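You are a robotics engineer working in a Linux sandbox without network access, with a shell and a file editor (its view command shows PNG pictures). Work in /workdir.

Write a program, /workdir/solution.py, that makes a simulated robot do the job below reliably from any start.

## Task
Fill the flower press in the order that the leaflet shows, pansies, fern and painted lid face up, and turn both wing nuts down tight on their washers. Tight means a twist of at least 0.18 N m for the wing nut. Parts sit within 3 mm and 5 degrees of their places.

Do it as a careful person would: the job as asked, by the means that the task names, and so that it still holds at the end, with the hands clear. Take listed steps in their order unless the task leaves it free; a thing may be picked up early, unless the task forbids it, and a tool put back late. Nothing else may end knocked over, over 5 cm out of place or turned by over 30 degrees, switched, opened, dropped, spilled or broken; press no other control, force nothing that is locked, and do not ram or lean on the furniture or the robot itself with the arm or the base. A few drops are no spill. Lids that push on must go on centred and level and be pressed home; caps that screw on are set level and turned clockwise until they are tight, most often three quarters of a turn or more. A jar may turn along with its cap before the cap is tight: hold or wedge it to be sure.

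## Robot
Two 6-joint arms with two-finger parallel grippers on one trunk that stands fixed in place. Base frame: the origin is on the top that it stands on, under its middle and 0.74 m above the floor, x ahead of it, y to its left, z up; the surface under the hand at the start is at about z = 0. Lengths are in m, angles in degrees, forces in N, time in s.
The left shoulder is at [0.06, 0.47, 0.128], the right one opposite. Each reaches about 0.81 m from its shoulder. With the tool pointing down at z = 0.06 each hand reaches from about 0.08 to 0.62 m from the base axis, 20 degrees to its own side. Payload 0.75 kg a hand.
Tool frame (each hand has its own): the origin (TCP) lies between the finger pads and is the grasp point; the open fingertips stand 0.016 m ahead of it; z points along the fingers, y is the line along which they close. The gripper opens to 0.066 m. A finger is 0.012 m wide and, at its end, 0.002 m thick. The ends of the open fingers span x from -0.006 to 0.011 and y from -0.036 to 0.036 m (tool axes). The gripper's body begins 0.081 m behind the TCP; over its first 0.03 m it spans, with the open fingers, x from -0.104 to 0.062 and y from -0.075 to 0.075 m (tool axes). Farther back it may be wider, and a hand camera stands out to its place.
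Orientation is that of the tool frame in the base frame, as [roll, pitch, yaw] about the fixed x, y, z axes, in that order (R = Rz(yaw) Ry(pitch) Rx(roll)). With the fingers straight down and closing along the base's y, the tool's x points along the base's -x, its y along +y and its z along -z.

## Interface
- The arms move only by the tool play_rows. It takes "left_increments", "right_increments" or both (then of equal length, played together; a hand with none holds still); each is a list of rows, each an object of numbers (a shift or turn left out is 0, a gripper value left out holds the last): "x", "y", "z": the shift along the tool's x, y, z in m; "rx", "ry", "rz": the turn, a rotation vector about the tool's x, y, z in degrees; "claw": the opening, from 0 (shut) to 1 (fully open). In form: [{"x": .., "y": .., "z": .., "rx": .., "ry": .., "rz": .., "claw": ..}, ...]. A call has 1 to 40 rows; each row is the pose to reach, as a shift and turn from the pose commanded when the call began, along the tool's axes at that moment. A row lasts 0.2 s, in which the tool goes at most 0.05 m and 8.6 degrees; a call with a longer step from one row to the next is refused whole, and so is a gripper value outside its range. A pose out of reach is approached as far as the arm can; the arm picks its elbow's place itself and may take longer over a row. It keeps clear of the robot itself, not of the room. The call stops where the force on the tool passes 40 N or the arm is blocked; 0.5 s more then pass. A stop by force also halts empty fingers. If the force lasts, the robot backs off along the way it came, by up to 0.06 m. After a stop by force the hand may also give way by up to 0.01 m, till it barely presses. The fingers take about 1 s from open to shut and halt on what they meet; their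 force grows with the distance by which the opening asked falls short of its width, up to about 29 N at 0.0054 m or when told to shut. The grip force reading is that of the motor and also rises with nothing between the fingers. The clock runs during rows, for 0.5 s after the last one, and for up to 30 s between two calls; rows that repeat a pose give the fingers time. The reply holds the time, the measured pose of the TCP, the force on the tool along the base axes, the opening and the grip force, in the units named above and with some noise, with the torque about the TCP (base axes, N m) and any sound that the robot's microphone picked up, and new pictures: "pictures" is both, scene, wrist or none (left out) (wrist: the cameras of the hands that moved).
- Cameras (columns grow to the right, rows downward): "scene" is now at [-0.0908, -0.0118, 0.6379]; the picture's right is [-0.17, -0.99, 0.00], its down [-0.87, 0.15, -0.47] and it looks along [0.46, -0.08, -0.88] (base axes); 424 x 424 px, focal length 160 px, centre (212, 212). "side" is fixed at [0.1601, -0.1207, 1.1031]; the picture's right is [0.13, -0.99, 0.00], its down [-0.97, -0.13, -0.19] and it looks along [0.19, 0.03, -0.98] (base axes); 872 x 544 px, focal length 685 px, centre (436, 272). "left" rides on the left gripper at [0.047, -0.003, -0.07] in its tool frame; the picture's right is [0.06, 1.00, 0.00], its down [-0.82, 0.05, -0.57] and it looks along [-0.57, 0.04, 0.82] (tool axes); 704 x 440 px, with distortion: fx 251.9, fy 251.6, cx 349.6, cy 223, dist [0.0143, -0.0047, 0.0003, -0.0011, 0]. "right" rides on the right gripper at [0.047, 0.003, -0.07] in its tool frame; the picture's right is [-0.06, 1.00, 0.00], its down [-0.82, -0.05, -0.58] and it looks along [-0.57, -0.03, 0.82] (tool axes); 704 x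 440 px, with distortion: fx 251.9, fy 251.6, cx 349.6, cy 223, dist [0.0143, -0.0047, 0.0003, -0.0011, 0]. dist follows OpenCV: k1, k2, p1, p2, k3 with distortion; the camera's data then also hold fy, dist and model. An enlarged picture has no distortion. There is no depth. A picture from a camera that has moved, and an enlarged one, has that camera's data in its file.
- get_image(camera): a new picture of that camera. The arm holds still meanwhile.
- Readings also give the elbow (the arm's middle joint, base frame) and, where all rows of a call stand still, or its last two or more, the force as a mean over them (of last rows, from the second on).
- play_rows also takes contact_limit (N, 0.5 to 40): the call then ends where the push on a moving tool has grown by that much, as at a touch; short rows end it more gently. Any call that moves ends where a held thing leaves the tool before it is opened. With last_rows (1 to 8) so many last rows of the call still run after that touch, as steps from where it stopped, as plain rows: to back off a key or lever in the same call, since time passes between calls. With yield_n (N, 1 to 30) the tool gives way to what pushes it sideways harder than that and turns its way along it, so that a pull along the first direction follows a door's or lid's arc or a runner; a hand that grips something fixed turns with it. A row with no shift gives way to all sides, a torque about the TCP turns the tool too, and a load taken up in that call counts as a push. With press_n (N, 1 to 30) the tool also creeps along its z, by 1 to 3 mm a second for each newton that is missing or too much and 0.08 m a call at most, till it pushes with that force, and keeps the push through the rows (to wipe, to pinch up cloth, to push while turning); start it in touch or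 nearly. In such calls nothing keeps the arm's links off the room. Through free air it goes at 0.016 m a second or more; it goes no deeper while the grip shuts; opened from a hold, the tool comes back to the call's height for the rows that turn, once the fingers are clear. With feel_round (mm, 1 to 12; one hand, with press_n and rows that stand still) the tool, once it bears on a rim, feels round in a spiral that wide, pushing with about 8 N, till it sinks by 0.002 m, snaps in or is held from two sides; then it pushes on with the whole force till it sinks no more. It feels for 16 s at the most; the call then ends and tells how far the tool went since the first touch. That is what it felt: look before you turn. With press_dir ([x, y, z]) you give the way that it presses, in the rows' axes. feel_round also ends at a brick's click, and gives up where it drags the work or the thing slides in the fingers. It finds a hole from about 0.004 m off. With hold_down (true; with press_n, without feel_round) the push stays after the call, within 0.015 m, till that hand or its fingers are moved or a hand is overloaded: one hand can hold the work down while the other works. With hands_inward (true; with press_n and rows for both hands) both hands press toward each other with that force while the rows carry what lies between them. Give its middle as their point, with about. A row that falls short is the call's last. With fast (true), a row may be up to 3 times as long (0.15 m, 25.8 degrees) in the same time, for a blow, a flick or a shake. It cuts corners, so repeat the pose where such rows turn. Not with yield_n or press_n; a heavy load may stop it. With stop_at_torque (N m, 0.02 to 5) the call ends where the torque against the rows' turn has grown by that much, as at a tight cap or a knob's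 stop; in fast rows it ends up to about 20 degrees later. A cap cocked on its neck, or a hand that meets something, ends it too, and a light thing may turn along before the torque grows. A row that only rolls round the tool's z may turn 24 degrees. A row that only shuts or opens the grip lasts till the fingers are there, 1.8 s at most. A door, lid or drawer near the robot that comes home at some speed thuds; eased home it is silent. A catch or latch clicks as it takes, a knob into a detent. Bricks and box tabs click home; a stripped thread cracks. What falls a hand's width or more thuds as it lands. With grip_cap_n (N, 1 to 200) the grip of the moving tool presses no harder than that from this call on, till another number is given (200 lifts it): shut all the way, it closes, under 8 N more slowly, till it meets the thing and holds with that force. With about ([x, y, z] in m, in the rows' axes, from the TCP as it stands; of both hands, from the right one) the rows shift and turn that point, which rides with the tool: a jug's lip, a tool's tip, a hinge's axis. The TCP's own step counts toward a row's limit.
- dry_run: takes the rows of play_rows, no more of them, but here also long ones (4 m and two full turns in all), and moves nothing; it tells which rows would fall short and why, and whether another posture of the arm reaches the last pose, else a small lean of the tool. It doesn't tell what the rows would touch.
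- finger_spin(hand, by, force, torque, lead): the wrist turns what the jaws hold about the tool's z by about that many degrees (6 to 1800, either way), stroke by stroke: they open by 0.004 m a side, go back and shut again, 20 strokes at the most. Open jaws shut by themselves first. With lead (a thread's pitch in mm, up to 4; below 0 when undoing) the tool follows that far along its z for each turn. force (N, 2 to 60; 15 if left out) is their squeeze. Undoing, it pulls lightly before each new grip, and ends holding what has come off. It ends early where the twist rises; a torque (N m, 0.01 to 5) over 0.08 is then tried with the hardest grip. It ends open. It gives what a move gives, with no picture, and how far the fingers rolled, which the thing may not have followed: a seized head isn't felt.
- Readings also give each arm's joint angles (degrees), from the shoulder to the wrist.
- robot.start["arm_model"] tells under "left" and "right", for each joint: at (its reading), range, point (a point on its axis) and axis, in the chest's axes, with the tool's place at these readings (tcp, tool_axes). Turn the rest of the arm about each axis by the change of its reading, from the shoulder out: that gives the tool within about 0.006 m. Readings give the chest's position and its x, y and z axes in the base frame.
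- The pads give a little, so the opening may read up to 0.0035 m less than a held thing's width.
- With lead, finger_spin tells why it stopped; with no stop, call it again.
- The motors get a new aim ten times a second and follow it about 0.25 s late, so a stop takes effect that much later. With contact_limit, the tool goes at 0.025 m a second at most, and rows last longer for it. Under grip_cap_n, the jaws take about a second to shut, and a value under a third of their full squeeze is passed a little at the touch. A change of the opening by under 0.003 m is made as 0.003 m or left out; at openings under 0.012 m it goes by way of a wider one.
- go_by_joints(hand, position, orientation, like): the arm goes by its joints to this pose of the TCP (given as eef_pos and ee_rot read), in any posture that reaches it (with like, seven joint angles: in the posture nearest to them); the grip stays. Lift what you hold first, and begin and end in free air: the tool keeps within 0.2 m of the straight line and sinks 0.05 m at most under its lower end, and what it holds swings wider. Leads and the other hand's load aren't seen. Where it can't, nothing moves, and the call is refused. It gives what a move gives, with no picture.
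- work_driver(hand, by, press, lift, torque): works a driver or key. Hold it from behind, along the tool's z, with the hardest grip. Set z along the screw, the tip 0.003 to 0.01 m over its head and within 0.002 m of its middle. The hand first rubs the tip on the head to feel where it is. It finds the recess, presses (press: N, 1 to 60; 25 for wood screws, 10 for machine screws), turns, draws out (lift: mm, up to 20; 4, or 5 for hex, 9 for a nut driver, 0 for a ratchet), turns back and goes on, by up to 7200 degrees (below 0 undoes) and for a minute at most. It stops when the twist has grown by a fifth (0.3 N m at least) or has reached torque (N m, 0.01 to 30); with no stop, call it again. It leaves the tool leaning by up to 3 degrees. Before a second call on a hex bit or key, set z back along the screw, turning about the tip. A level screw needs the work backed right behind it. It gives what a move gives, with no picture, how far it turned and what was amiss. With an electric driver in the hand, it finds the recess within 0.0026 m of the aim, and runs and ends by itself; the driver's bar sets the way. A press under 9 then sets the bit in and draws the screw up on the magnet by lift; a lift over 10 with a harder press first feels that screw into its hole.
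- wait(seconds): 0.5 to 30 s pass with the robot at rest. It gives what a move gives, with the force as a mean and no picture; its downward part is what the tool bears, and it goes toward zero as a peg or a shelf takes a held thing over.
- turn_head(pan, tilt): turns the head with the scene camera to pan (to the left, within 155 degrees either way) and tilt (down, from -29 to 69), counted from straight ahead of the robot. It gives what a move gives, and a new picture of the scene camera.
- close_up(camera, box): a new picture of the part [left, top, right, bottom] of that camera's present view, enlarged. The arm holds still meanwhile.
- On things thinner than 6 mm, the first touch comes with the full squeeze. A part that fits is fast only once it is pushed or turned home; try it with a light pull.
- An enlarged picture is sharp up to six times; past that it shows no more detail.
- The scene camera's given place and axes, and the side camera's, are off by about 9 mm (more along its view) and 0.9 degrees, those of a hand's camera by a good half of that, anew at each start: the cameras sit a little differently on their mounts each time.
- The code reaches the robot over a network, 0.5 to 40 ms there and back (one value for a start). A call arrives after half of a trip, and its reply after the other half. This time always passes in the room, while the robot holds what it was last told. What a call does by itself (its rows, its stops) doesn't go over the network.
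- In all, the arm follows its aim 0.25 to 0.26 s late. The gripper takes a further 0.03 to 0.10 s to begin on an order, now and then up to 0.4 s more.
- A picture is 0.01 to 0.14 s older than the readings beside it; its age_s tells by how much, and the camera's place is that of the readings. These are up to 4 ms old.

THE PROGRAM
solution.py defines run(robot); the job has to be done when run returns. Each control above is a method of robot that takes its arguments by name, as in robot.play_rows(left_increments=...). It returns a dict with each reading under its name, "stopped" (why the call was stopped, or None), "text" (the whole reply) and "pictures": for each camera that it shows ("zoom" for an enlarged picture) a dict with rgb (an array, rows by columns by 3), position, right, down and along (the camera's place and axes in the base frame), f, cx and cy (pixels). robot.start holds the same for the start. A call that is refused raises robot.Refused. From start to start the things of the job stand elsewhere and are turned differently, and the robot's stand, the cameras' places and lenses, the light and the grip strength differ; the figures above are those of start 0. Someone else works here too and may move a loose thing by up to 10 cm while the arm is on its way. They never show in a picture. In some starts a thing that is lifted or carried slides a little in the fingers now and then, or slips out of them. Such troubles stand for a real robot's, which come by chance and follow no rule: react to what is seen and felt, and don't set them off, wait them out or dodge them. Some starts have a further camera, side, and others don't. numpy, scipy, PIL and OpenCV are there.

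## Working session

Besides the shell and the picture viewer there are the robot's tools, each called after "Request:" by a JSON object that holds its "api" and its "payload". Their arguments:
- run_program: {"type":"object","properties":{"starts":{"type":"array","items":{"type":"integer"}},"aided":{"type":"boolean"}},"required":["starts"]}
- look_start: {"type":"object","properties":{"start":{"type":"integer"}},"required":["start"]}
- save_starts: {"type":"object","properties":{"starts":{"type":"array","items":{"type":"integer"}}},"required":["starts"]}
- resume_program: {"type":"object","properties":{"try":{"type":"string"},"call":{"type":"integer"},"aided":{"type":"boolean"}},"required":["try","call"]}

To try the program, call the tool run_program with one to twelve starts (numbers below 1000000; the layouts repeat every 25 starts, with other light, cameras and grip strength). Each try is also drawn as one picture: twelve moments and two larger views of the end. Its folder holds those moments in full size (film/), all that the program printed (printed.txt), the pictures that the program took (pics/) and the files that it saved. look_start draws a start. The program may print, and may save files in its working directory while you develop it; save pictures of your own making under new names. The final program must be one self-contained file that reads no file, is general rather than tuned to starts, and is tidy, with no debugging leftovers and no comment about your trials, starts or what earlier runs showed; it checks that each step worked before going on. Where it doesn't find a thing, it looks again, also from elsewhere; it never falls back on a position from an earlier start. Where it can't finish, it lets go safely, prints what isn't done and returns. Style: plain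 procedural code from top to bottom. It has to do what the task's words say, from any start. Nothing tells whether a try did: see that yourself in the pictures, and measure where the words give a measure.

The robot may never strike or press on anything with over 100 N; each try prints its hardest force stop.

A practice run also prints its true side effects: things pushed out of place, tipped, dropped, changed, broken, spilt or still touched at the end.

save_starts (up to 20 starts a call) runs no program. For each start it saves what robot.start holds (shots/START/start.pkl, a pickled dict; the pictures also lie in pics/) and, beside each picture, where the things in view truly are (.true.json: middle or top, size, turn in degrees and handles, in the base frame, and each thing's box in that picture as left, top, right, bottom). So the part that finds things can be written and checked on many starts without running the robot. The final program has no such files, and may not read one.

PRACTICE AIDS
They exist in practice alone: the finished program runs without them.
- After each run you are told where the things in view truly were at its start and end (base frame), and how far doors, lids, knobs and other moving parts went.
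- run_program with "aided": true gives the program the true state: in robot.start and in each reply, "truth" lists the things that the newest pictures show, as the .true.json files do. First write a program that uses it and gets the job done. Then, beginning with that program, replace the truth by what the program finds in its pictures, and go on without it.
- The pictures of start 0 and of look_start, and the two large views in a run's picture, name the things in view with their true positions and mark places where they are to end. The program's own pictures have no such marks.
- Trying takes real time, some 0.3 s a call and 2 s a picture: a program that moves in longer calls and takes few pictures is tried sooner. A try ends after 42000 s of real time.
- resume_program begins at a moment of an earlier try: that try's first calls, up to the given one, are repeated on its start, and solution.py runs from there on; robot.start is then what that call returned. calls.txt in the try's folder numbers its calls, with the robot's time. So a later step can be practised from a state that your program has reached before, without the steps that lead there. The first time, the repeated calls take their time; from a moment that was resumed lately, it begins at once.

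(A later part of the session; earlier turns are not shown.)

```bash
cd /workdir && cat src/p2_vision.py
```

```text
# ---------------------------------------------------------------- the parts

def block(x, y, z):
    return np.array([[a, b, c] for a in x for b in y for c in z], float)


def disc(radius, z, x=0.0, count=24):
    angles = np.arange(count) * 2 * np.pi / count
    return np.array([[x + radius * np.cos(a), radius * np.sin(a), c] for a in angles for c in z])


def plate(thickness, *colours):
    rims = [disc(0.004, [thickness], x) for x in (-STUD, STUD)]
    return dict(solids=[block(np.linspace(-0.095, 0.095, 11), (-0.027, 0.027), (0, thickness))], rims=rims, width=0.054,
                height=thickness, colours=colours, cell=0.002, rests=[(0, rot_z(a * RAD)) for a in range(0, 180, 4)])


# Each part has its origin in the middle of its underside. A rest is a height and turn at which it is looked for.
RISER = 0.021
STUD, STUD_TOP = 0.08, 0.074
HUB = 0.0069
WING = np.array([[6.8, 3.2], [14, 6.2], [17.6, 15.1], [14.8, 19.8], [10.3, 18.8], [5.3, 10.2]]) / 1000
NUT_RESTS = ([(0, rot_z(a * RAD)) for a in range(0, 180, 15)]
             + [(z, rot_z(a * RAD) @ rot_y(pitch * RAD) @ rot_z(roll * RAD)) for a in range(0, 360, 15)
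                for z, pitch, roll in ((HUB, 90, -16), (HUB, 90, 0), (HUB, 90, 16), (0.0102, 115, 0))])
PARTS = {
    "base": dict(plate(0.0165, "wood"), rims=[]),
    "card": plate(0.004, "wood"),
    "felt": plate(0.004, "red"),
    "pansies": plate(0.004, "pale", "purple"),
    "fern": plate(0.004, "pale", "leaf"),
    "lid": plate(0.012, "teal", "petal"),
    "washer": dict(solids=[disc(0.012, [0.003])], rims=[disc(0.0038, [0.003])], width=0.024, height=0.003, colours=("steel",),
                   cell=0.001, rests=[(0, np.eye(3))]),
    "nut": dict(solids=[disc(HUB, (0, 0.0096))] + [np.array([[x, s * r, z] for r, z in WING for x in (-0.0015, 0.0015)]) for s in (-1, 1)],
                rims=[], width=2 * WING[2, 0], height=WING[:, 1].max(), colours=("brass",), cell=0.001, rests=NUT_RESTS),
    "studs": dict(solids=[np.r_[disc(0.0029, np.linspace(0.054, STUD_TOP - 0.0015, 3), x), disc(0.0019, [STUD_TOP], x)] for x in (-STUD, STUD)],
                  rims=[disc(0.0022, [STUD_TOP], x) for x in (-STUD, STUD)], colours=("steel",), open_below=0.056),
}
PRINTS = dict(pansies="purple", fern="leaf", lid="petal")

# The layers in the leaflet's order, and the press as one body at each stage of its filling.
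LEAFLET = ["card", "pansies", "felt", "card", "fern", "felt", "card", "lid"]
STAGES = ["base"] + [f"press filled to layer {n + 1}" for n in range(len(LEAFLET))]
for below, stage, layer in zip(STAGES, STAGES[1:], LEAFLET):
    PARTS[stage] = dict(plate(PARTS[below]["height"] + PARTS[layer]["height"], *{*PARTS[below]["colours"], *PARTS[layer]["colours"]}), rims=[])
FILLED = STAGES[-1]


def is_plate(kind):
    return kind not in ("washer", "nut")


def placed_solids(kind, p, R):
    return [p + solid @ R.T for solid in PARTS[kind]["solids"]]


def finger_solids(gap):
    return [np.r_[block((-0.002, 0.0082), side * (gap / 2 + np.array([0, 0.002])), [TIP]),
                  block((-0.026, 0.032), side * (gap / 2 + np.array([0, 0.009])), [-0.045]),
                  block((-0.02, 0.02), [side * (gap / 2 + 0.024)], (-0.045, -0.065))] for side in (-1, 1)]


# ---------------------------------------------------------------- finding and measuring parts

def ramp(value, low, high):
    return np.clip((value - low) / (high - low), 0, 1)


def study(view, camera):
    """Add to a view how well each pixel fits each colour, judged against the board as this camera shows it."""
    mat = shrink(mat_pixels(view["rgb"]), 2)
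    blue, green, light = tones(view["rgb"], 0.7)
    if mat.mean() > 0.08 or "mat" not in camera:
        camera["mat"] = [np.median(t[mat]) for t in (blue, green, light)]
    blue, green, light = (t - m for t, m in zip((blue, green, light), camera["mat"]))
    warm, cool, lit = ramp(blue, -0.5, -0.68), ramp(blue, -0.3, -0.1), ramp(light, -1.2, -0.8)
    grey = ramp(blue, -0.12, -0.26) * ramp(blue, -0.72, -0.58) * ramp(abs(green), 0.16, 0.09)
    view["colours"] = dict(
        mat=ramp(np.hypot(blue, 2 * green), 0.34, 0.18), wood=warm * ramp(abs(green - 0.05), 0.18, 0.11) * lit,
        brass=ramp(blue, -0.35, -0.55) * ramp(green + 0.1 * blue, -0.02, 0.02) * ramp(green, 0.36, 0.28), red=warm * ramp(green, -0.1, -0.2),
        teal=cool * ramp(green, 0.12, 0.24), purple=cool * ramp(green, -0.08, -0.18), leaf=ramp(blue, -0.28, -0.42) * ramp(green, 0.16, 0.26),
        pale=ramp(blue, -0.12, -0.24) * ramp(blue, -0.78, -0.66) * ramp(light, 0.28, 0.44),
        petal=ramp(green, 0.14, 0.06) * ramp(light, 0.2, 0.4), steel=grey * ramp(light, -0.8, -0.5))
    view["light"], view["blue"] = light, blue
    beyond = abs(on_level(view, np.indices(mat.shape)[::-1].transpose(1, 2, 0), MAT)[..., :2]) > BOARD - 0.003
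    view["table"] = beyond.any(-1) & (view["colours"]["wood"] > 0.3)
    view["smooth"] = cv2.GaussianBlur(view["rgb"].astype(np.float32), (0, 0), 0.6)
    view["seen"] = shrink(np.ones(mat.shape, bool), 3)
    return view


def hull(view, solid):
    """The corners of a convex solid that make its outline in a view, in order, and their pixels."""
    solid = solid[(solid - view["p"]) @ view["R"][:, 2] > 0.008]
    pixels = project(view, solid)
    order = cv2.convexHull(pixels.astype(np.float32), returnPoints=False)[:, 0] if len(solid) > 2 else []
    return solid[order], pixels[order]


def silhouette(view, solids):
    mask = np.zeros(view["rgb"].shape[:2], np.uint8)
    for solid in solids:
        pixels = hull(view, solid)[1]
        if len(pixels):
            cv2.fillConvexPoly(mask, np.round(pixels * 8).astype(np.int32), 1, shift=3)
    return mask > 0


def without(view, solids):
    return dict(view, seen=view["seen"] & ~grow(silhouette(view, solids), 3))


def sample(image, pixels):
    pixels = pixels.astype(np.float32)
    return cv2.remap(image.astype(np.float32, copy=False), pixels[..., 0], pixels[..., 1], cv2.INTER_LINEAR)


def likeness(view, kind):
    return np.max([view["colours"][colour] for colour in PARTS[kind]["colours"]], axis=0)


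def level_grid(centre, half, cell, z):
    x, y = (c + cell * np.arange(-round(h / cell), round(h / cell) + 1) for c, h in zip(centre, half))
    return np.stack(np.broadcast_arrays(x[None], y[:, None], z), -1)


def search(view, kind, centre, half, least):
    """Rough poses, with their scores, at which a part lying at centre's height and within half of it matches the view."""
    part = PARTS[kind]
    cell, level = part["cell"], centre[2] + (0.008 if kind == "nut" else part["height"])
    pad = int(max(norm(solid).max() for solid in part["solids"]) * 1.15 / cell) + 5
    grid = level_grid(centre[:2], np.array([half, half]) + pad * cell, cell, level)
    pixels = project(view, grid)
    seen = sample(view["seen"] & ~(view["table"] & ("wood" in part["colours"])), pixels)
    match = seen * (2 * sample(likeness(view, kind), pixels) - 1)
    if (match > 0).sum() < 60:
        return []
    ray = np.r_[centre[:2], level] - view["p"]
    found = []
    for lift, R in part["rests"]:
        z, inside = centre[2] + lift, np.zeros((2 * pad + 1,) * 2, np.uint8)
        for k, solid in enumerate(part["solids"] + part["rims"]):
            solid = solid @ R.T + z * UP
            flat = (solid[:, :2] - np.outer(solid[:, 2] - level, ray[:2] / ray[2])) / cell + pad
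            cv2.fillConvexPoly(inside, cv2.convexHull(np.round(flat * 8).astype(np.int32)), int(k < len(part["solids"])), shift=3)
        ring = grow(inside, 3) & (inside == 0)
        pattern = (inside / inside.sum() - ring / ring.sum()).astype(np.float32)
        score = cv2.matchTemplate(match, pattern, cv2.TM_CCORR) / np.maximum(cv2.matchTemplate(seen, abs(pattern), cv2.TM_CCORR), 1.3)
        peaks = (score > least) & (score == cv2.dilate(score, np.ones((9, 9), np.uint8)))
        found += [(score[i, j], np.r_[grid[i + pad, j + pad, :2], z], R) for i, j in np.argwhere(peaks)]
    return sorted(found, key=lambda f: -f[0])


def outline(view, kind, p, R):
    """Points along the part's visible outline, and the way out of the part in the picture."""
    part = PARTS[kind]
    loops = [hull(view, solid) for solid in placed_solids(kind, p, R)]
    count = len(loops)
    loops += [hull(view, p + rim @ R.T) for rim in part["rims"]]
    points, ways = [np.zeros((0, 3))], [np.zeros((0, 2))]
    for k, (corners, pixels) in enumerate(loops):
        if len(corners) < 3:
            continue
        sides = np.roll(pixels, -1, 0) - pixels
        ends = np.r_[0, np.cumsum(np.minimum(norm(sides), 900))]
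        marks = np.arange(0.5, ends[-1], 4 if count == 1 and k == 0 and ends[-1] > 400 else 1.2)
        i = np.searchsorted(ends, marks) - 1
        some = corners[i] + (np.roll(corners, -1, 0) - corners)[i] * ((marks - ends[i]) / np.diff(ends)[i])[:, None]
        way = sides[i][:, ::-1] * [1, -1] / norm(sides[i])[:, None] * (1 if k < count else -1)
        keep = (some - p) @ R[:, 2] > part.get("open_below", -1)
        for _, other in loops[:k] + loops[k + 1:count] if k < count else ():
            if len(other) > 2:
                outward = (np.roll(other, -1, 0) - other)[:, ::-1] * [1, -1]
                keep &= (((project(view, some) + 1.5 * way)[:, None] - other) * outward).sum(-1).max(1) > 0
        points.append(some[keep])
        ways.append(way[keep])
    points, ways = np.concatenate(points), np.concatenate(ways)
    shown = sample(view["seen"], project(view, points)[None])[0] > 0.9 if len(points) else []
    return points[shown], ways[shown]


def edges(view, like, pixels, ways, span):
    """How far along each way the part's edge lies, and how clear that edge is."""
    steps = np.arange(-span - 3, span + 3.1, 0.5)
    lines = pixels[:, None] + steps[:, None] * ways[:, None]
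    colour, like, seen = sample(view["smooth"], lines), sample(like, lines), sample(view["seen"], lines)
    slope = norm(np.gradient(colour, 0.5, axis=1)) / (colour.mean(-1).mean(1, keepdims=True) + 20)
    slope = ndimage.gaussian_filter1d(slope, 1, axis=1)
    like = ndimage.uniform_filter1d(like, 4, axis=1)
    before, after, middle = like[:, 2:-10], like[:, 10:-2], slope[:, 6:-6]
    crest = (middle >= slope[:, 5:-7]) & (middle > slope[:, 7:-5]) & (seen[:, 6:-6] > 0.9)
    clear = crest * np.sqrt(middle) * ramp(middle, 0.015, 0.04) * (0.1 + before) * (0.3 + np.maximum(before - after, 0))
    rows, best = np.arange(len(lines)), (clear * np.exp(-0.7 * (steps[6:-6] / span) ** 2)).argmax(1)
    a, b, c = (slope[rows, best + 6 + k] for k in (-1, 0, 1))
    offset = steps[best + 6] + 0.5 * np.clip((c - a) / (2 * np.maximum(2 * b - a - c, 1e-9)), -0.5, 0.5)
    return offset, np.minimum(clear[rows, best] / 0.2, 1)


def freedom(x=0.0, z=0.0, tilt=0.0, yaw=0.0):
    """The ways in which a pose may be off, as columns: shift, and turn about the part's origin."""
    return np.diag([x, x, z, tilt * RAD, tilt * RAD, yaw * RAD])


def fit_outline(view, kind, p, R, free, slack):
    """Fit a pose that is within about slack of the part to its edges. Gives the pose and the share of edge found."""
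    like, amounts, start = likeness(view, kind), np.zeros(free.shape[1]), (p, R)
    widest = float(np.clip(slack * view["focal"][0] / norm(p - view["p"]), 3, 24))
    share = 0.0
    for span in np.round(np.r_[np.geomspace(widest, 3, 5), 2.5, 2.5] * 2) / 2:
        points, ways = outline(view, kind, p, R)
        if len(points) < 20:
            return p, R, 0.0
        own, pixels = (points - p) @ R, project(view, points)
        offset, clear = edges(view, like, pixels, ways, span)
        for scale in span * np.array([0.8, 0.5, 0.3]):
            d = (p + own @ R.T - view["p"]) @ view["R"]
            pull = np.c_[ways, -(ways * d[:, :2]).sum(1) / d[:, 2]] @ view["R"].T * view["focal"][0] / d[:, 2:]
            J = np.c_[pull, np.cross(own @ R.T, pull)] @ free
            miss = offset - ((project(view, p + own @ R.T) - pixels) * ways).sum(1)
            weight = clear / (1 + (miss / scale) ** 2) ** 2 / (6 * scale ** 2)
            amounts += np.linalg.solve(J.T * weight @ J + np.eye(len(amounts)), J.T @ (miss * weight) - amounts)
            change = free @ amounts
            p, R = start[0] + change[:3], turn(change[3:]) @ start[1]
        share = np.mean((abs(miss) < 1.3) * ramp(clear, 0.1, 0.4))
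    return p, R, share


def overlap(view, kind, p, R):
    """How well the part's colour fills its outline and ends there: 1 at best."""
    inside = silhouette(view, placed_solids(kind, p, R))
    ring = grow(inside, int(np.clip(0.003 * view["focal"][0] / norm(p - view["p"]), 2, 8))) & ~inside & view["seen"]
    ring &= ~(view["table"] & ("wood" in PARTS[kind]["colours"]))
    inside &= view["seen"]
    if min(inside.sum(), ring.sum()) < 30:
        return 0.0
    like = likeness(view, kind)
    return like[inside].mean() - like[ring].mean()


def mean_in(view, image, solids):
    inside = silhouette(view, solids) & view["seen"]
    return image[inside].mean() if inside.sum() > 3 else np.nan


def shows_hole(view, kind, p, R, x):
    """Whether the part's colour gives way at one of its holes; None where that is out of sight."""
    z = [PARTS[kind]["height"]]
    hole, face = (project(view, p + disc(radius, z, x) @ R.T)[None] for radius in (0.0015, 0.008))
    if sample(view["seen"], hole).min() < 0.9:
        return None
    change = [np.median(sample(image, face)) - np.percentile(sample(image, hole), 25) for image in (view["light"], likeness(view, kind))]
    return bool(max(change) > 0.25)


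def is_flower(view, p):
    """Whether what looks like a washer is a flower of the lid's painting, with a yellow eye."""
    eye, petals, paint = (project(view, p + disc(radius, [0.003]))[None] for radius in (0.0015, 0.008, 0.016))
    yellow = np.percentile(sample(view["blue"], eye), 25) < np.median(sample(view["blue"], petals)) - 0.05
    return yellow and sample(view["colours"]["teal"], paint).mean() > 0.15


def shows_studs(view, kind, p, R):
    heights = (PARTS[kind]["height"] + 0.002, max(MAT + STUD_TOP - p[2] - 0.006, 0.018))
    shafts = [mean_in(view, view["colours"]["steel"], [p + disc(0.002, heights, x) @ R.T]) for x in (-STUD, STUD)]
    return any(share > 0.4 for share in shafts) and not any(share < 0.2 for share in shafts)


def is_genuine(view, kind, p, R):
    """Tell a part from other things of its colour and size: by its face, its studs or its holes."""
    part = PARTS[kind]
    if not is_plate(kind):
        return kind == "nut" or (not is_flower(view, p) and shows_hole(view, kind, p, R, 0) is not False)
    middle = [p + block((-0.05, 0.05), (-0.015, 0.015), [part["height"]]) @ R.T]
    if kind in PRINTS and not mean_in(view, view["colours"][PRINTS[kind]], middle) > 0.12:
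        return False
    if kind in ("card", "felt") and mean_in(view, view["colours"]["pale"], middle) > 0.3:
        return False
    if kind in STAGES:
        return kind == FILLED or shows_studs(view, kind, p, R)
    return any(shows_hole(view, kind, p, R, x) for x in (-STUD, STUD))


def around(p, by):
    return [p + by * np.array(way) for way in ([0, 0, 0], [1, 0, 0], [-1, 0, 0], [0, 1, 0], [0, -1, 0])]


def measure(view, kind, centre, half):
    """The parts of a kind that a view shows within half of centre, each with its fitted pose and a score."""
    found, tried = [], []
    for _, p, R in search(view, kind, centre, half, 0.3):
        middle = p + R[:, 2] * PARTS[kind]["height"] / 2
        if sum(norm(middle - other) < PARTS[kind]["width"] / 2 for other in tried) >= (4 if kind == "nut" else 1):
            continue
        tried.append(middle)
        free = freedom(0.006, 0.006, 3, 6)
        if kind in STAGES:
            _, p, R = (search(view, kind, p, 0.02, 0.3) + [(0, p, R)])[0]
        if kind == "nut":
            free = np.c_[freedom(0.003, 0.0003, 1.5, 10), np.r_[0, 0, 0, 15 * RAD * R[:, 2]]]
        guesses = [p, p - 0.008 * R[:, 0], p + 0.008 * R[:, 0]] if is_plate(kind) else around(p, 0.0015)
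        p, R, share = max((fit_outline(view, kind, guess, R, free, 3 * PARTS[kind]["cell"]) for guess in guesses), key=lambda fit: fit[2])
        score = (overlap(view, kind, p, R) + share) / 2
        if score > 0.4 and is_genuine(view, kind, p, R):
            found.append(dict(kind=kind, p=p, R=R, score=score))
    return distinct(found)


def middle_of(thing):
    return thing["p"] + thing["R"][:, 2] * PARTS[thing["kind"]]["height"] / 2


def spine(thing):
    """Points along the middle of a part; all of it lies within about half its width of them."""
    reach = 0.07 * is_plate(thing["kind"])
    return middle_of(thing) + np.outer(np.linspace(-reach, reach, 15), thing["R"][:, 0])


def apart(a, b):
    return norm(spine(a)[:, None, :2] - spine(b)[:, :2]).min()


def distinct(things):
    kept = []
    for thing in sorted(things, key=lambda t: -t["score"]):
        if all(apart(thing, other) > PARTS[thing["kind"]]["width"] / 2 for other in kept):
            kept.append(thing)
    return kept


def scan(views, kind, level):
    """All parts of a kind that lie at about that height on the board or by its near edge, in pictures of its two halves."""
    tiles = [(0, 0.22, 0.25)] if is_plate(kind) else [(x, y, 0.08) for x in (-0.3, -0.15, 0, 0.15) for y in (0.075, 0.225, 0.375)]
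    found = [thing for view, side in zip(views, (1, -1)) for x, y, half in tiles
             for thing in measure(view, kind, np.array([x, side * y, level]), half)]
    stands_out = "wood" not in PARTS[kind]["colours"]
    return distinct([thing for thing in found if (abs(middle_of(thing)[:2]) < BOARD).all()
                     or stands_out and thing["score"] > 0.7 and (abs(middle_of(thing)[:2] + [0.065, 0]) < BOARD + [0.065, 0.03]).all()])
```

```bash
cd /workdir && cat src/p3_hands.py
```

```text
# ---------------------------------------------------------------- looking round

def get_bearings(w):
    for arm in w["arms"]:
        park(w, arm)
    if not any(arm["calibrated"] for arm in w["arms"]):
        find_board(w)
    for arm in w["arms"]:
        if not arm["calibrated"]:
            calibrate_hand(w, arm)
            park(w, arm)


def survey(w):
    """With the arms out of the way, picture the board and note where it is bare."""
    halves = [block((-0.2, 0.2), (-0.02 * side, 0.46 * side), (0, 0.05)) for side in (1, -1)]
    w["views"] = [study(head_picture(w, corners), w["head"]) for corners in halves]
    cells = level_grid((0, 0), BOARD + 0.01, 0.003, MAT)
    left, right = (sample(view["colours"]["mat"], project(view, cells)) > 0.5 for view in w["views"])
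    inner = (abs(cells[..., :2]) < BOARD - 0.012).all(-1)
    taken = ~np.where(cells[..., 1] > 0, left, right) & inner
    taken = grow(ndimage.binary_opening(taken, np.ones((2, 2))), 1)
    w["maps"] = dict(cells=cells, room=ndimage.distance_transform_edt(~taken) * 0.003,
                     tops=cells[::2, ::2][taken[::2, ::2]] + 0.02 * UP)


def see(w, arm):
    """A picture from one hand, less the fingers of both."""
    view = study(look(w, arm), arm)
    poses = [hand_pose(w, each) for each in w["arms"]]
    return without(view, [p + solid @ R.T for each, (p, R) in zip(w["arms"], poses) for solid in finger_solids(each["gap"])])


def rated(w, things):
    """The things that are likely enough, the surest first; one that was missed before counts less."""
    things = [dict(thing, score=thing["score"] - 0.15 * sum(kind == thing["kind"] and norm(p - thing["p"]) < 0.02 for kind, p in w["missed"]))
              for thing in things]
    return sorted([thing for thing in things if thing["score"] > 0.58], key=lambda thing: -thing["score"])


def stud_solids(w):
    """The studs, each with what sits on it."""
    sizes = [(0.02, 0.092) if "nut" in fitted else (0.012, 0.072) if "washer" in fitted else (0.004, 0.06) for fitted in w["fitted"].values()]
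    return [on_press(w, STUD * side, 0) + solid for side, (radius, top) in zip(w["fitted"], sizes)
            for solid in (disc(0.004, (stack_top(w), STUD_TIP)), disc(radius, (stack_top(w), max(top, stack_top(w)))))]


def press_solids(w):
    return placed_solids(w["press"]["kind"], w["press"]["p"], w["press"]["R"])


def in_view(w, kind, views):
    """The loose parts of a kind that these views show, or the press itself."""
    if kind in STAGES:
        return rated(w, scan(views, kind, MAT))
    views = [without(view, stud_solids(w)) for view in views]
    beside = scan([without(view, press_solids(w)) for view in views], kind, MAT if kind == "nut" else RISER)
    return rated(w, [thing for thing in beside if apart(thing, w["press"]) > 0.03] + on_the_lid(w, kind, views))


def on_the_lid(w, kind, views):
    """Washers or nuts that have fallen onto the filled press."""
    if is_plate(kind) or w["press"]["kind"] != FILLED:
        return []
    found = [thing for view in views for thing in measure(view, kind, on_press(w, 0, stack_top(w)), 0.1)]
    return distinct([thing for thing in found if thing["score"] > 0.65 and floor_of(w, thing) > MAT])


def locate(w, kind):
    """The loose parts of a kind. Where the head shows none, the hands look from several places."""
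    found = in_view(w, kind, w["views"])
    for x, y, yaw in ((-0.2, 0.2, 0), (-0.1, 0.3, 90), (-0.02, 0.24, 150)):
        if not found:
            views = []
            for arm in w["arms"]:
                move(w, arm, np.array([x, arm["side"] * y, 0.2]), tool_down(-arm["side"] * yaw * RAD), speed=0.2)
                views.append(see(w, arm))
                park(w, arm)
            found = in_view(w, kind, views)
    if not found:
        raise Setback(f"no camera shows the {kind}")
    #D say('located', kind, [('%.2f' % t['score'], middle_of(t)[:2] * 1000) for t in found[:4]])
    return found


def stack_top(w):
    return MAT + PARTS[w["press"]["kind"]]["height"]


def on_press(w, x, height):
    """The point at x along the press and at a height over the floor of the board's frame."""
    return np.r_[(w["press"]["p"] + x * w["press"]["R"][:, 0])[:2], height]


def floor_at(w, points):
    """The height of what lies under these points: the press, the board or the table."""
    over_press = (abs((points - w["press"]["p"]) @ w["press"]["R"])[..., :2] < (0.095, 0.027)).all(-1)
    return np.where(over_press, stack_top(w), MAT * (abs(points[..., :2]) < BOARD).all(-1))


def floor_of(w, thing):
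    return MAT if is_plate(thing["kind"]) else float(floor_at(w, middle_of(thing)))


# ---------------------------------------------------------------- room for the hand

# Boxes that hold the hand above its fingertips, as lowest and highest corner in the tool frame.
HAND_BOXES = np.array([[[-0.025, -0.078, -0.102], [0.028, 0.078, -0.07]], [[0.03, -0.015, -0.1], [0.066, 0.015, -0.068]],
                       [[-0.115, -0.03, -0.145], [-0.04, 0.03, -0.094]], [[-0.04, -0.03, -0.2], [0.03, 0.03, -0.1]]])
STUD_TIP = MAT + STUD_TOP


def clearance(w, p, R, gap):
    """The least distance of the hand, but for its fingertips, from the board and what stands on it."""
    fingers = [[[-half, min(side * gap / 2, side * (gap / 2 + thick)), z - 0.03], [half + 0.004, max(side * gap / 2, side * (gap / 2 + thick)), z]]
               for side in (-1, 1) for z, half, thick in ((-0.012, 0.022, 0.02), (-0.042, 0.03, 0.024))]
    boxes = np.r_[HAND_BOXES, fingers]
    studs = [on_press(w, x, z) for x in (-STUD, STUD) for z in np.arange(STUD_TIP, 0.03, -0.005)]
    lid = w["press"]["p"] + block(np.linspace(-0.095, 0.095, 20), (-0.025, 0, 0.025), [stack_top(w) - MAT]) @ w["press"]["R"].T
    points = (np.r_[w["maps"]["tops"], studs, lid] - p) @ R
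    points = points[norm(points) < 0.23]
    outside = np.maximum(boxes[:, None, 0] - points, points - boxes[:, None, 1])
    lowest = min((p + block(*box.T) @ R.T)[:, 2].min() for box in boxes)
    return min(lowest - MAT, np.min(norm(np.maximum(outside, 0)) + np.minimum(outside.max(-1), 0), initial=1))


def is_blocked(w, feet, floor):
    """Whether fingertips at these points would meet a step or a stud before they reach that floor."""
    return floor_at(w, feet).max() > floor or min(norm((feet - on_press(w, x, 0))[:, :2]).min() for x in (-STUD, STUD)) < 0.006


def held_pose(w, arm):
    p, R = hand_pose(w, arm)
    return p + R @ arm["held"]["p"], R @ arm["held"]["R"]


def tool_pose(arm, p, R):
    """The pose of the tool that gives the held part this pose."""
    axes = R @ arm["held"]["R"].T
    return p - axes @ arm["held"]["p"], axes


def hang(arm, R):
    """How far the fingers and what they hold reach below the grasp point, with the tool turned to R."""
    solids = finger_solids(arm["gap"])
    if arm["held"]:
        solids += placed_solids(arm["held"]["kind"], arm["held"]["p"], arm["held"]["R"])
    return -(np.concatenate(solids) @ R[2]).min()


def free_height(w, arm, R):
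    """The height at which the hand and its load pass over all that stands on the board."""
    if arm["held"] and arm["held"]["kind"] in STAGES:
        return 0.06 + hang(arm, R)
    return STUD_TIP + 0.015 + 0.01 * any("nut" in fitted for fitted in w["fitted"].values()) + hang(arm, R)


def lift_clear(w, arm):
    rise(w, arm, free_height(w, arm, hand_pose(w, arm)[1]))


def lean_to_reach(w, arm, p, R):
    origin, axes = w["board"]
    outward = p - axes.T @ (arm["shoulder"] - origin)
    axis = np.cross(outward, UP) / norm(outward[:2])
    leaned = [turn(angle * RAD * axis) @ R for angle in range(0, 31, 2)]
    return next((option for option in leaned if ease(w, arm, p, option) > -2 * RAD), R)


def travel(w, arm, p, R):
    """Rise, then cross the board to above a pose."""
    lift_clear(w, arm)
    above = np.r_[p[:2], max(p[2], free_height(w, arm, R))]
    move(w, arm, above, lean_to_reach(w, arm, above, R), speed=0.12 if arm["held"] else 0.2)


# ---------------------------------------------------------------- taking and setting down

# The grip on each kind, the place on the pads that meets it, and how far from its middle a layer is taken.
SQUEEZE = dict(card=14, felt=14, pansies=14, fern=14, lid=20, washer=22, nut=15)
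PAD = np.array([0.003, 0, TIP])
OFF_MIDDLE = 0.035

# A lying nut is taken with the hand leaning one way (upright where there is no room), and stood up with it leaning the other way.
TAKING_LEANS = {-18: 0, 24: 0.1, -2: 0.8, 2: 0.8}
STANDING_LEANS = (50, -42)

# Washers and standing nuts are taken upright, or, much less gladly, leaning clear of what they lie next to.
CLEARING_LEANS = {0: 0, -22: 0.88, 22: 0.88}

# Lines across a nut that the fingers can close on: through its hub, from tip to tip, and from edge to edge of one wing.
HUB_SIDES = np.array([[-HUB, 0, 0.005], [HUB, 0, 0.005]])
WING_TIPS = np.array([[0, -0.0176, 0.0151], [0, 0.0176, 0.0151]])
ONE_WING = np.array([[0, 0.0066, 0.0124], [0, 0.0148, 0.0084]])


def is_lying(thing):
    return thing["kind"] == "nut" and tilt_of(thing["R"]) > 30 * RAD


def grips_on_lying_nut(nut, floor):
    """A nut that rests on both wings is taken by their tips. One that rests on its hub would roll out of that grip: it is taken by one wing."""
    p, R, grips = nut["p"], nut["R"], []
    for lean, dislike in TAKING_LEANS.items():
        if tilt_of(R) > 103 * RAD:
            ways = [(WING_TIPS, -0.002, 0)]
        else:
            ways = [(ONE_WING * [1, side, 1], 0.005, 0.6 * (side * R[2, 1] < -8 * RAD)) for side in (1, -1)]
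        for span, along, mark in ways:
            ends = p + span @ R.T
            outward = np.cross(ends[1] - ends[0], UP)
            A = tool_down(heading(outward * (outward @ R[:, 2])) + np.pi * (lean > 0), lean * RAD)
            pad = PAD - [np.sign(lean) * (along + 0.003 * (abs(lean) < 10)), 0, 0]
            grips.append((np.r_[ends.mean(0)[:2], floor] - A @ pad, A, span, min(mark + dislike, 0.9)))
    return grips


def grips_on(w, arm, thing):
    """Ways to grip a part: the tool's pose, the line across the part that the fingers close on, and a mark against the less liked."""
    kind, p, R, floor = thing["kind"], thing["p"], thing["R"], floor_of(w, thing)
    across = np.outer((-0.5, 0.5), [0, PARTS[kind]["width"], 0])
    if is_lying(thing):
        grips = grips_on_lying_nut(thing, floor)
    elif kind == "nut":
        ways = [(R @ tool_down(yaw * RAD, lean * RAD), yaw % 180, mark) for yaw in range(0, 360, 90) for lean, mark in CLEARING_LEANS.items()]
        grips = [(p + 0.001 * UP - A @ PAD, A, HUB_SIDES, mark) if by_hub else (p + 0.015 * UP - A @ (PAD - 0.01 * UP), A, WING_TIPS, 0.9)
                 for A, by_hub, mark in ways]
    elif kind == "washer":
        ways = [(tool_down(yaw * RAD, lean * RAD), mark) for yaw in range(0, 360, 15) for lean, mark in CLEARING_LEANS.items()]
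        grips = [(p - 0.002 * UP - A @ PAD, A, across @ A.T @ R, max(mark, 0.1 * abs(A[1, 0]))) for A, mark in ways]
    elif kind in STAGES:
        ways = [(R @ tool_down(yaw, lean * RAD), x, 8 * abs(x) + abs(lean) / 100) for yaw in (0, np.pi)
                for x in (-0.025, 0, 0.025) for lean in (-16, -8, 0, 8, 16)]
        grips = [(p + R @ [x, 0, 0.005] - A @ PAD, A, across + [x, 0, 0], mark) for A, x, mark in ways]
    else:
        depth = 0.002 if tilt_of(R) < 0.1 * RAD else 0.007
        ways = [(R @ tool_down(yaw), -np.cos(yaw) * x, 10 * abs(x - OFF_MIDDLE)) for yaw in (0, np.pi) for x in (0.015, OFF_MIDDLE, 0.06)]
        grips = [(p + R @ [x, 0, -depth] - A @ PAD, A, across + [x, 0, 0], mark + 0.3 * (arm["side"] * A[0, 0] < 0 and kind in PRINTS))
                 for A, x, mark in ways]
    ways = []
    for place, A, span, mark in grips:
        width = norm(span[1] - span[0])
        lowest = (block((-0.002, 0.008), (-width / 2, width / 2), [TIP]) @ A[2]).min()
        ways.append(dict(p=np.r_[place[:2], max(place[2], floor - lowest)], R=A, span=span, mark=mark, width=width, opening=min(width + 0.014, OPENING)))
    return ways


def best_grip(w, arm, thing, view=None):
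    """The grip that the arm reaches with most room to spare, with its merit: under 0 if none will do."""
    view = view or w["views"][int(thing["p"][1] < 0)]
    grips = grips_on(w, arm, thing)
    for grip in grips:
        p, R, gap = grip["p"], grip["R"], grip["opening"]
        grip["merit"] = ease(w, arm, p, R) / (12 * RAD) + 0.5
        if grip["merit"] > 0:
            feet = p + block((-0.002, 0.003, 0.008), np.outer((-1, 1), gap / 2 + np.array([-0.003, 0, 0.003])).ravel(), [TIP]) @ R.T
            pixels = project(view, feet)[None]
            own = silhouette(view, placed_solids(thing["kind"], thing["p"], thing["R"]))
            crowded = (sample(view["seen"] & ~own, pixels) * (1 - sample(view["colours"]["mat"], pixels))).mean()
            grip["merit"] = min(grip["merit"], clearance(w, p, R, gap) / 0.008, 1.5) * max(1 - 2 * crowded, 0.2) * (1 - grip["mark"])
            if not is_plate(thing["kind"]) and is_blocked(w, feet, floor_of(w, thing)):
                grip["merit"] = -1
    return max(grips, key=lambda grip: grip["merit"])


def ease_of_taking(w, thing):
    return max(best_grip(w, arm, thing)["merit"] for arm in w["arms"])


def best_arm(w, thing):
    merit, arm = max(((best_grip(w, arm, thing)["merit"], arm) for arm in w["arms"]), key=lambda pair: pair[0])
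    if merit < 0:
        raise Setback(f"neither hand can grip the {thing['kind']} where it lies")
    return arm


def snap_to_rest(thing, floor):
    """A part that is seen level and near its floor or the board's risers lies exactly so."""
    if tilt_of(thing["R"]) < 3 * RAD:
        for level in (floor, RISER):
            if abs(thing["p"][2] - level) < 0.003:
                return dict(thing, p=np.r_[thing["p"][:2], level], R=rot_z(heading(thing["R"][:, 0])))
    return thing


def look_closer(w, arm, thing, half):
    """Find a part again in the hand's camera."""
    view, found, floor = see(w, arm), [], floor_of(w, thing)
    if thing["kind"] not in STAGES:
        view = without(view, stud_solids(w) + press_solids(w) * (floor <= MAT))
    for level in [floor] if thing["kind"] == "nut" or floor != MAT else [thing["p"][2], MAT, RISER, RISER + 0.008]:
        if not any(t["score"] > 0.85 for t in found):
            found += [t for t in measure(view, thing["kind"], np.r_[middle_of(thing)[:2], level], half) if t["score"] > 0.55]
    if not found:
        w["missed"].append((thing["kind"], thing["p"]))
        raise Setback(f"the hand's camera does not show the {thing['kind']} where it was seen before")
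    thing = max(found, key=lambda t: t["score"] - 3 * norm(middle_of(t) - middle_of(thing)))
    rested = snap_to_rest(thing, floor)
    if rested is not thing:
        p, R, _ = fit_outline(view, thing["kind"], rested["p"], rested["R"], freedom(x=0.002, yaw=3), 0.002)
        thing = dict(thing, p=p, R=R)
    #D say('closer', thing['kind'], '%.2f' % thing['score'], middle_of(thing) * 1000, 'tilt %.0f' % (tilt_of(thing['R']) / RAD), 'roll %.0f' % (np.arcsin(thing['R'][2, 1]) / RAD), trs(w, thing['kind'], near=thing['p']))
    return thing, view


def take(w, arm, thing):
    """Look at a part from far and from near, grip it and make sure that it is held."""
    kind = thing["kind"]
    grip = best_grip(w, arm, thing)
    set_fingers(w, arm, OPENING)
    travel(w, arm, grip["p"], tool_down(heading(-grip["R"][:, 0])))
    thing, view = look_closer(w, arm, thing, 0.06)
    grip = best_grip(w, arm, thing, view)
    if grip["merit"] < 0:
        raise Setback(f"the {arm['name']} hand has no room to grip the {kind}")
    p, R, hover = grip["p"], grip["R"], (PARTS[kind]["height"] + 0.008) * UP
    travel(w, arm, p, R)
    set_fingers(w, arm, grip["opening"])
    move(w, arm, p + hover, lean_to_reach(w, arm, p + hover, R), speed=0.1)
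    thing, _ = look_closer(w, arm, thing, 0.012)
    grip = min(grips_on(w, arm, thing), key=lambda grip: norm(grip["p"] - p) + 0.1 * norm(turn_vector(grip["R"] @ R.T)))
    settle(w, arm, grip["p"], grip["R"], min(hover[2] / 2 + 0.003, 0.016), within=0.0012 if is_plate(kind) else 0.0007)
    dip(w, arm, grip["p"][2] - 0.001 * is_lying(thing))
    set_fingers(w, arm, 0, 25 if grip["span"] is HUB_SIDES else SQUEEZE.get(kind, 25))
    #D say('gripped', hs(w, arm), 'miss', (hand_pose(w, arm)[0] - grip['p']) * 1000, 'merit', grip['mark'])
    if abs(arm["gap"] - grip["width"] + 0.001) > 0.0035:
        raise Setback(f"the fingers shut to {arm['gap'] * 1000:.0f} mm, not on the {kind}")

    # Shutting centres the part between the fingers and squares it with them.
    p, R = hand_pose(w, arm)
    ends = (thing["p"] + grip["span"] @ thing["R"].T - p) @ R
    across = (ends[1] - ends[0]) / grip["width"]
    axes = turn(np.cross(across, [0, np.sign(across[1]), 0])) @ R.T @ thing["R"]
    pivot = grip["span"].mean(0)
    arm["held"] = dict(kind=kind, p=ends.mean(0) * [1, 0, 1] - axes @ pivot, R=axes, pivot=pivot, gap=arm["gap"], origin=thing)


def measure_hold(w, arm, view):
    """See how the part sits in the fingers now. Gives how far that is from how it sat before."""
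    held, (p, R) = arm["held"], hand_pose(w, arm)
    kind, before = held["kind"], held_pose(w, arm)
    upright_nut = kind == "nut" and not is_lying(held["origin"])
    if is_plate(kind):
        play_room = [0.004, 0.001, 0.003, RAD, 6 * RAD, RAD]
    elif is_lying(held["origin"]):
        play_room = [0.003, 0.001, 0.0015, 4 * RAD, 4 * RAD, 4 * RAD]
    else:
        play_room = [0.003, 0.001, 0.006, 0, 0, 3 * RAD]
        view = dict(view, seen=view["seen"] | grow(silhouette(view, placed_solids(kind, *before)), 6))
    free = np.kron(np.eye(2), R) * play_room
    swinging, lever = free.copy(), before[1] @ held["pivot"]
    for k, angle in enumerate((8 if kind == "nut" else 1, 6)):
        swinging[:, 3 + k] = np.r_[np.cross(lever, R[:, k]), R[:, k]] * angle * RAD
    place, axes, share = fit_outline(view, kind, *before, free, 0.002)
    if upright_nut:
        place, axes, share = fit_outline(view, kind, place, axes, swinging, 0.0015)
    if kind == "washer" and abs((place - before[0]) @ R[:, 2]) < 0.002:
        # The picture tells little of a washer's depth in the fingers: unless it has clearly slid, it is as deep as before.
        place, axes, share = fit_outline(view, kind, *before, free * [1, 1, 0.12, 1, 1, 1], 0.002)
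    #D say('first %.2f' % share)
    if share < 0.8:
        # It may have slid along the pads, or swung about the line between them.
        fits = [(place, axes, share, -0.05)]
        for angle in (-12, -4, 0, 4, 12) if is_plate(kind) else (-22, -8, 0, 8, 22):
            swing = turn(R[:, 1] * angle * RAD)
            fits += [(*fit_outline(view, kind, before[0] + lever - swing @ lever + R @ [x, 0, z], swing @ before[1], swinging, 0.0035), abs(angle) / 250)
                     for x in (-0.006, 0, 0.006) for z in (0, 0.003)]
        place, axes, share, _ = max(fits, key=lambda fit: fit[2] - fit[3])
    if share < (0.65 if upright_nut else 0.4):
        raise Setback(f"the {kind} is not seen sitting right between the fingers")
    moved = norm(np.concatenate(placed_solids(kind, place, axes)) - np.concatenate(placed_solids(kind, *before))).max()
    held.update(p=R.T @ (place - p), R=R.T @ axes)
    #D say('hold %.2f moved %.1f' % (share, moved * 1000), held['p'] * 1000, 'z', held['R'][:2, 2] / RAD, 'at', place * 1000, 'tilt', axes[:2, 2] / RAD, trs(w, kind, near=place))
    return moved


def let_go(w, arm):
    arm["held"] = None
    set_fingers(w, arm, min(arm["gap"] + 0.014, OPENING))
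    lift_clear(w, arm)


def set_down(w, arm, p, R, floor=MAT):
    """Stand the held part on the board or its risers, with the tool above p and turned to R."""
    travel(w, arm, p, R)
    settle(w, arm, np.r_[p[:2], floor + hang(arm, R)], R, 0.01, within=0.002, tries=3)
    standing_up = arm["held"]["kind"] == "nut" and tilt_of(R @ arm["held"]["R"]) < 45 * RAD
    dip(w, arm, floor + hang(arm, R) + (0.001 if standing_up else -0.0005))
    #D say('down', hs(w, arm))
    let_go(w, arm)


def put_back(w, arm):
    held = arm["held"]
    thing = held["origin"]
    if held["kind"] == "washer":
        # However it has swung between the fingers, it comes to lie flat when their tips meet the bare board.
        held.update(p=PAD, R=tool_down(0).T)
        return set_aside(w, arm, thing["p"], arm, work_place(w))
    set_down(w, arm, *tool_pose(arm, thing["p"], thing["R"]), floor=floor_of(w, thing) if thing["kind"] == "nut" else thing["p"][2])


def set_aside(w, arm, near, taker, keep_off=None):
    """Set the held part down on bare board within the taker's reach, as near to a point as there is room.

    A nut is stood on its foot; if the hand cannot turn it that far at once, it is laid on its side for a second go.
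    """
    held, maps = arm["held"], w["maps"]
    if held["kind"] == "nut" and abs(held["R"][2, 2]) < 0.85:
        slant = turn([np.clip(np.arcsin(held["R"][1, 2]), -14 * RAD, 14 * RAD), 0, 0])
        leaned = [tool_down(0, lean * RAD) for lean in np.linspace(0, STANDING_LEANS[int(held["R"][0, 2] > 0)], 26)]
        axes = slant @ leaned[-1]
        if tilt_of(axes @ held["R"]) > 36 * RAD:
            axes = min(leaned, key=lambda A: abs(tilt_of(A @ held["R"]) - 89 * RAD))
        options = [rot_z(yaw * RAD) @ axes for yaw in range(0, 360, 20)]
    else:
        options = [rot_z(yaw * RAD) @ held["R"].T for yaw in range(0, 360, 45)]
    radius = PARTS[held["kind"]]["width"] / 2 + 0.018
    usable = (maps["room"] > radius) & (abs(maps["cells"][..., :2]) < BOARD - radius).all(-1)
    spots = maps["cells"][::3, ::3][usable[::3, ::3]]
    for spot in spots[np.argsort(norm(spots[:, :2] - near[:2]))]:
        if ease(w, taker, spot + 0.05 * UP, tool_down(0)) < 2 * RAD:
            continue
        choices = []
        for R in options:
            thing = dict(kind=held["kind"], p=spot, R=rot_z(heading((R @ held["R"])[:, 0])))
            p = np.r_[(spot - R @ held["p"])[:2], MAT + hang(arm, R)]
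            cells = (spine(thing)[None, :, :2] - maps["cells"][0, 0, :2]) / 0.003
            if (ease(w, arm, p, R) > 0 and sample(maps["room"] * usable, cells).min() > radius
                    and (not keep_off or apart(thing, keep_off) > radius + 0.045)):
                choices.append((min(ease(w, arm, p, R) / (20 * RAD), clearance(w, p, R, arm["gap"] + 0.012) / 0.015), p, R))
        merit, p, R = max(choices, key=lambda choice: choice[0], default=(0, None, None))
        if merit > 0.3:
            return set_down(w, arm, p, R)
    raise Setback(f"there is no room to set the {held['kind']} down")
```

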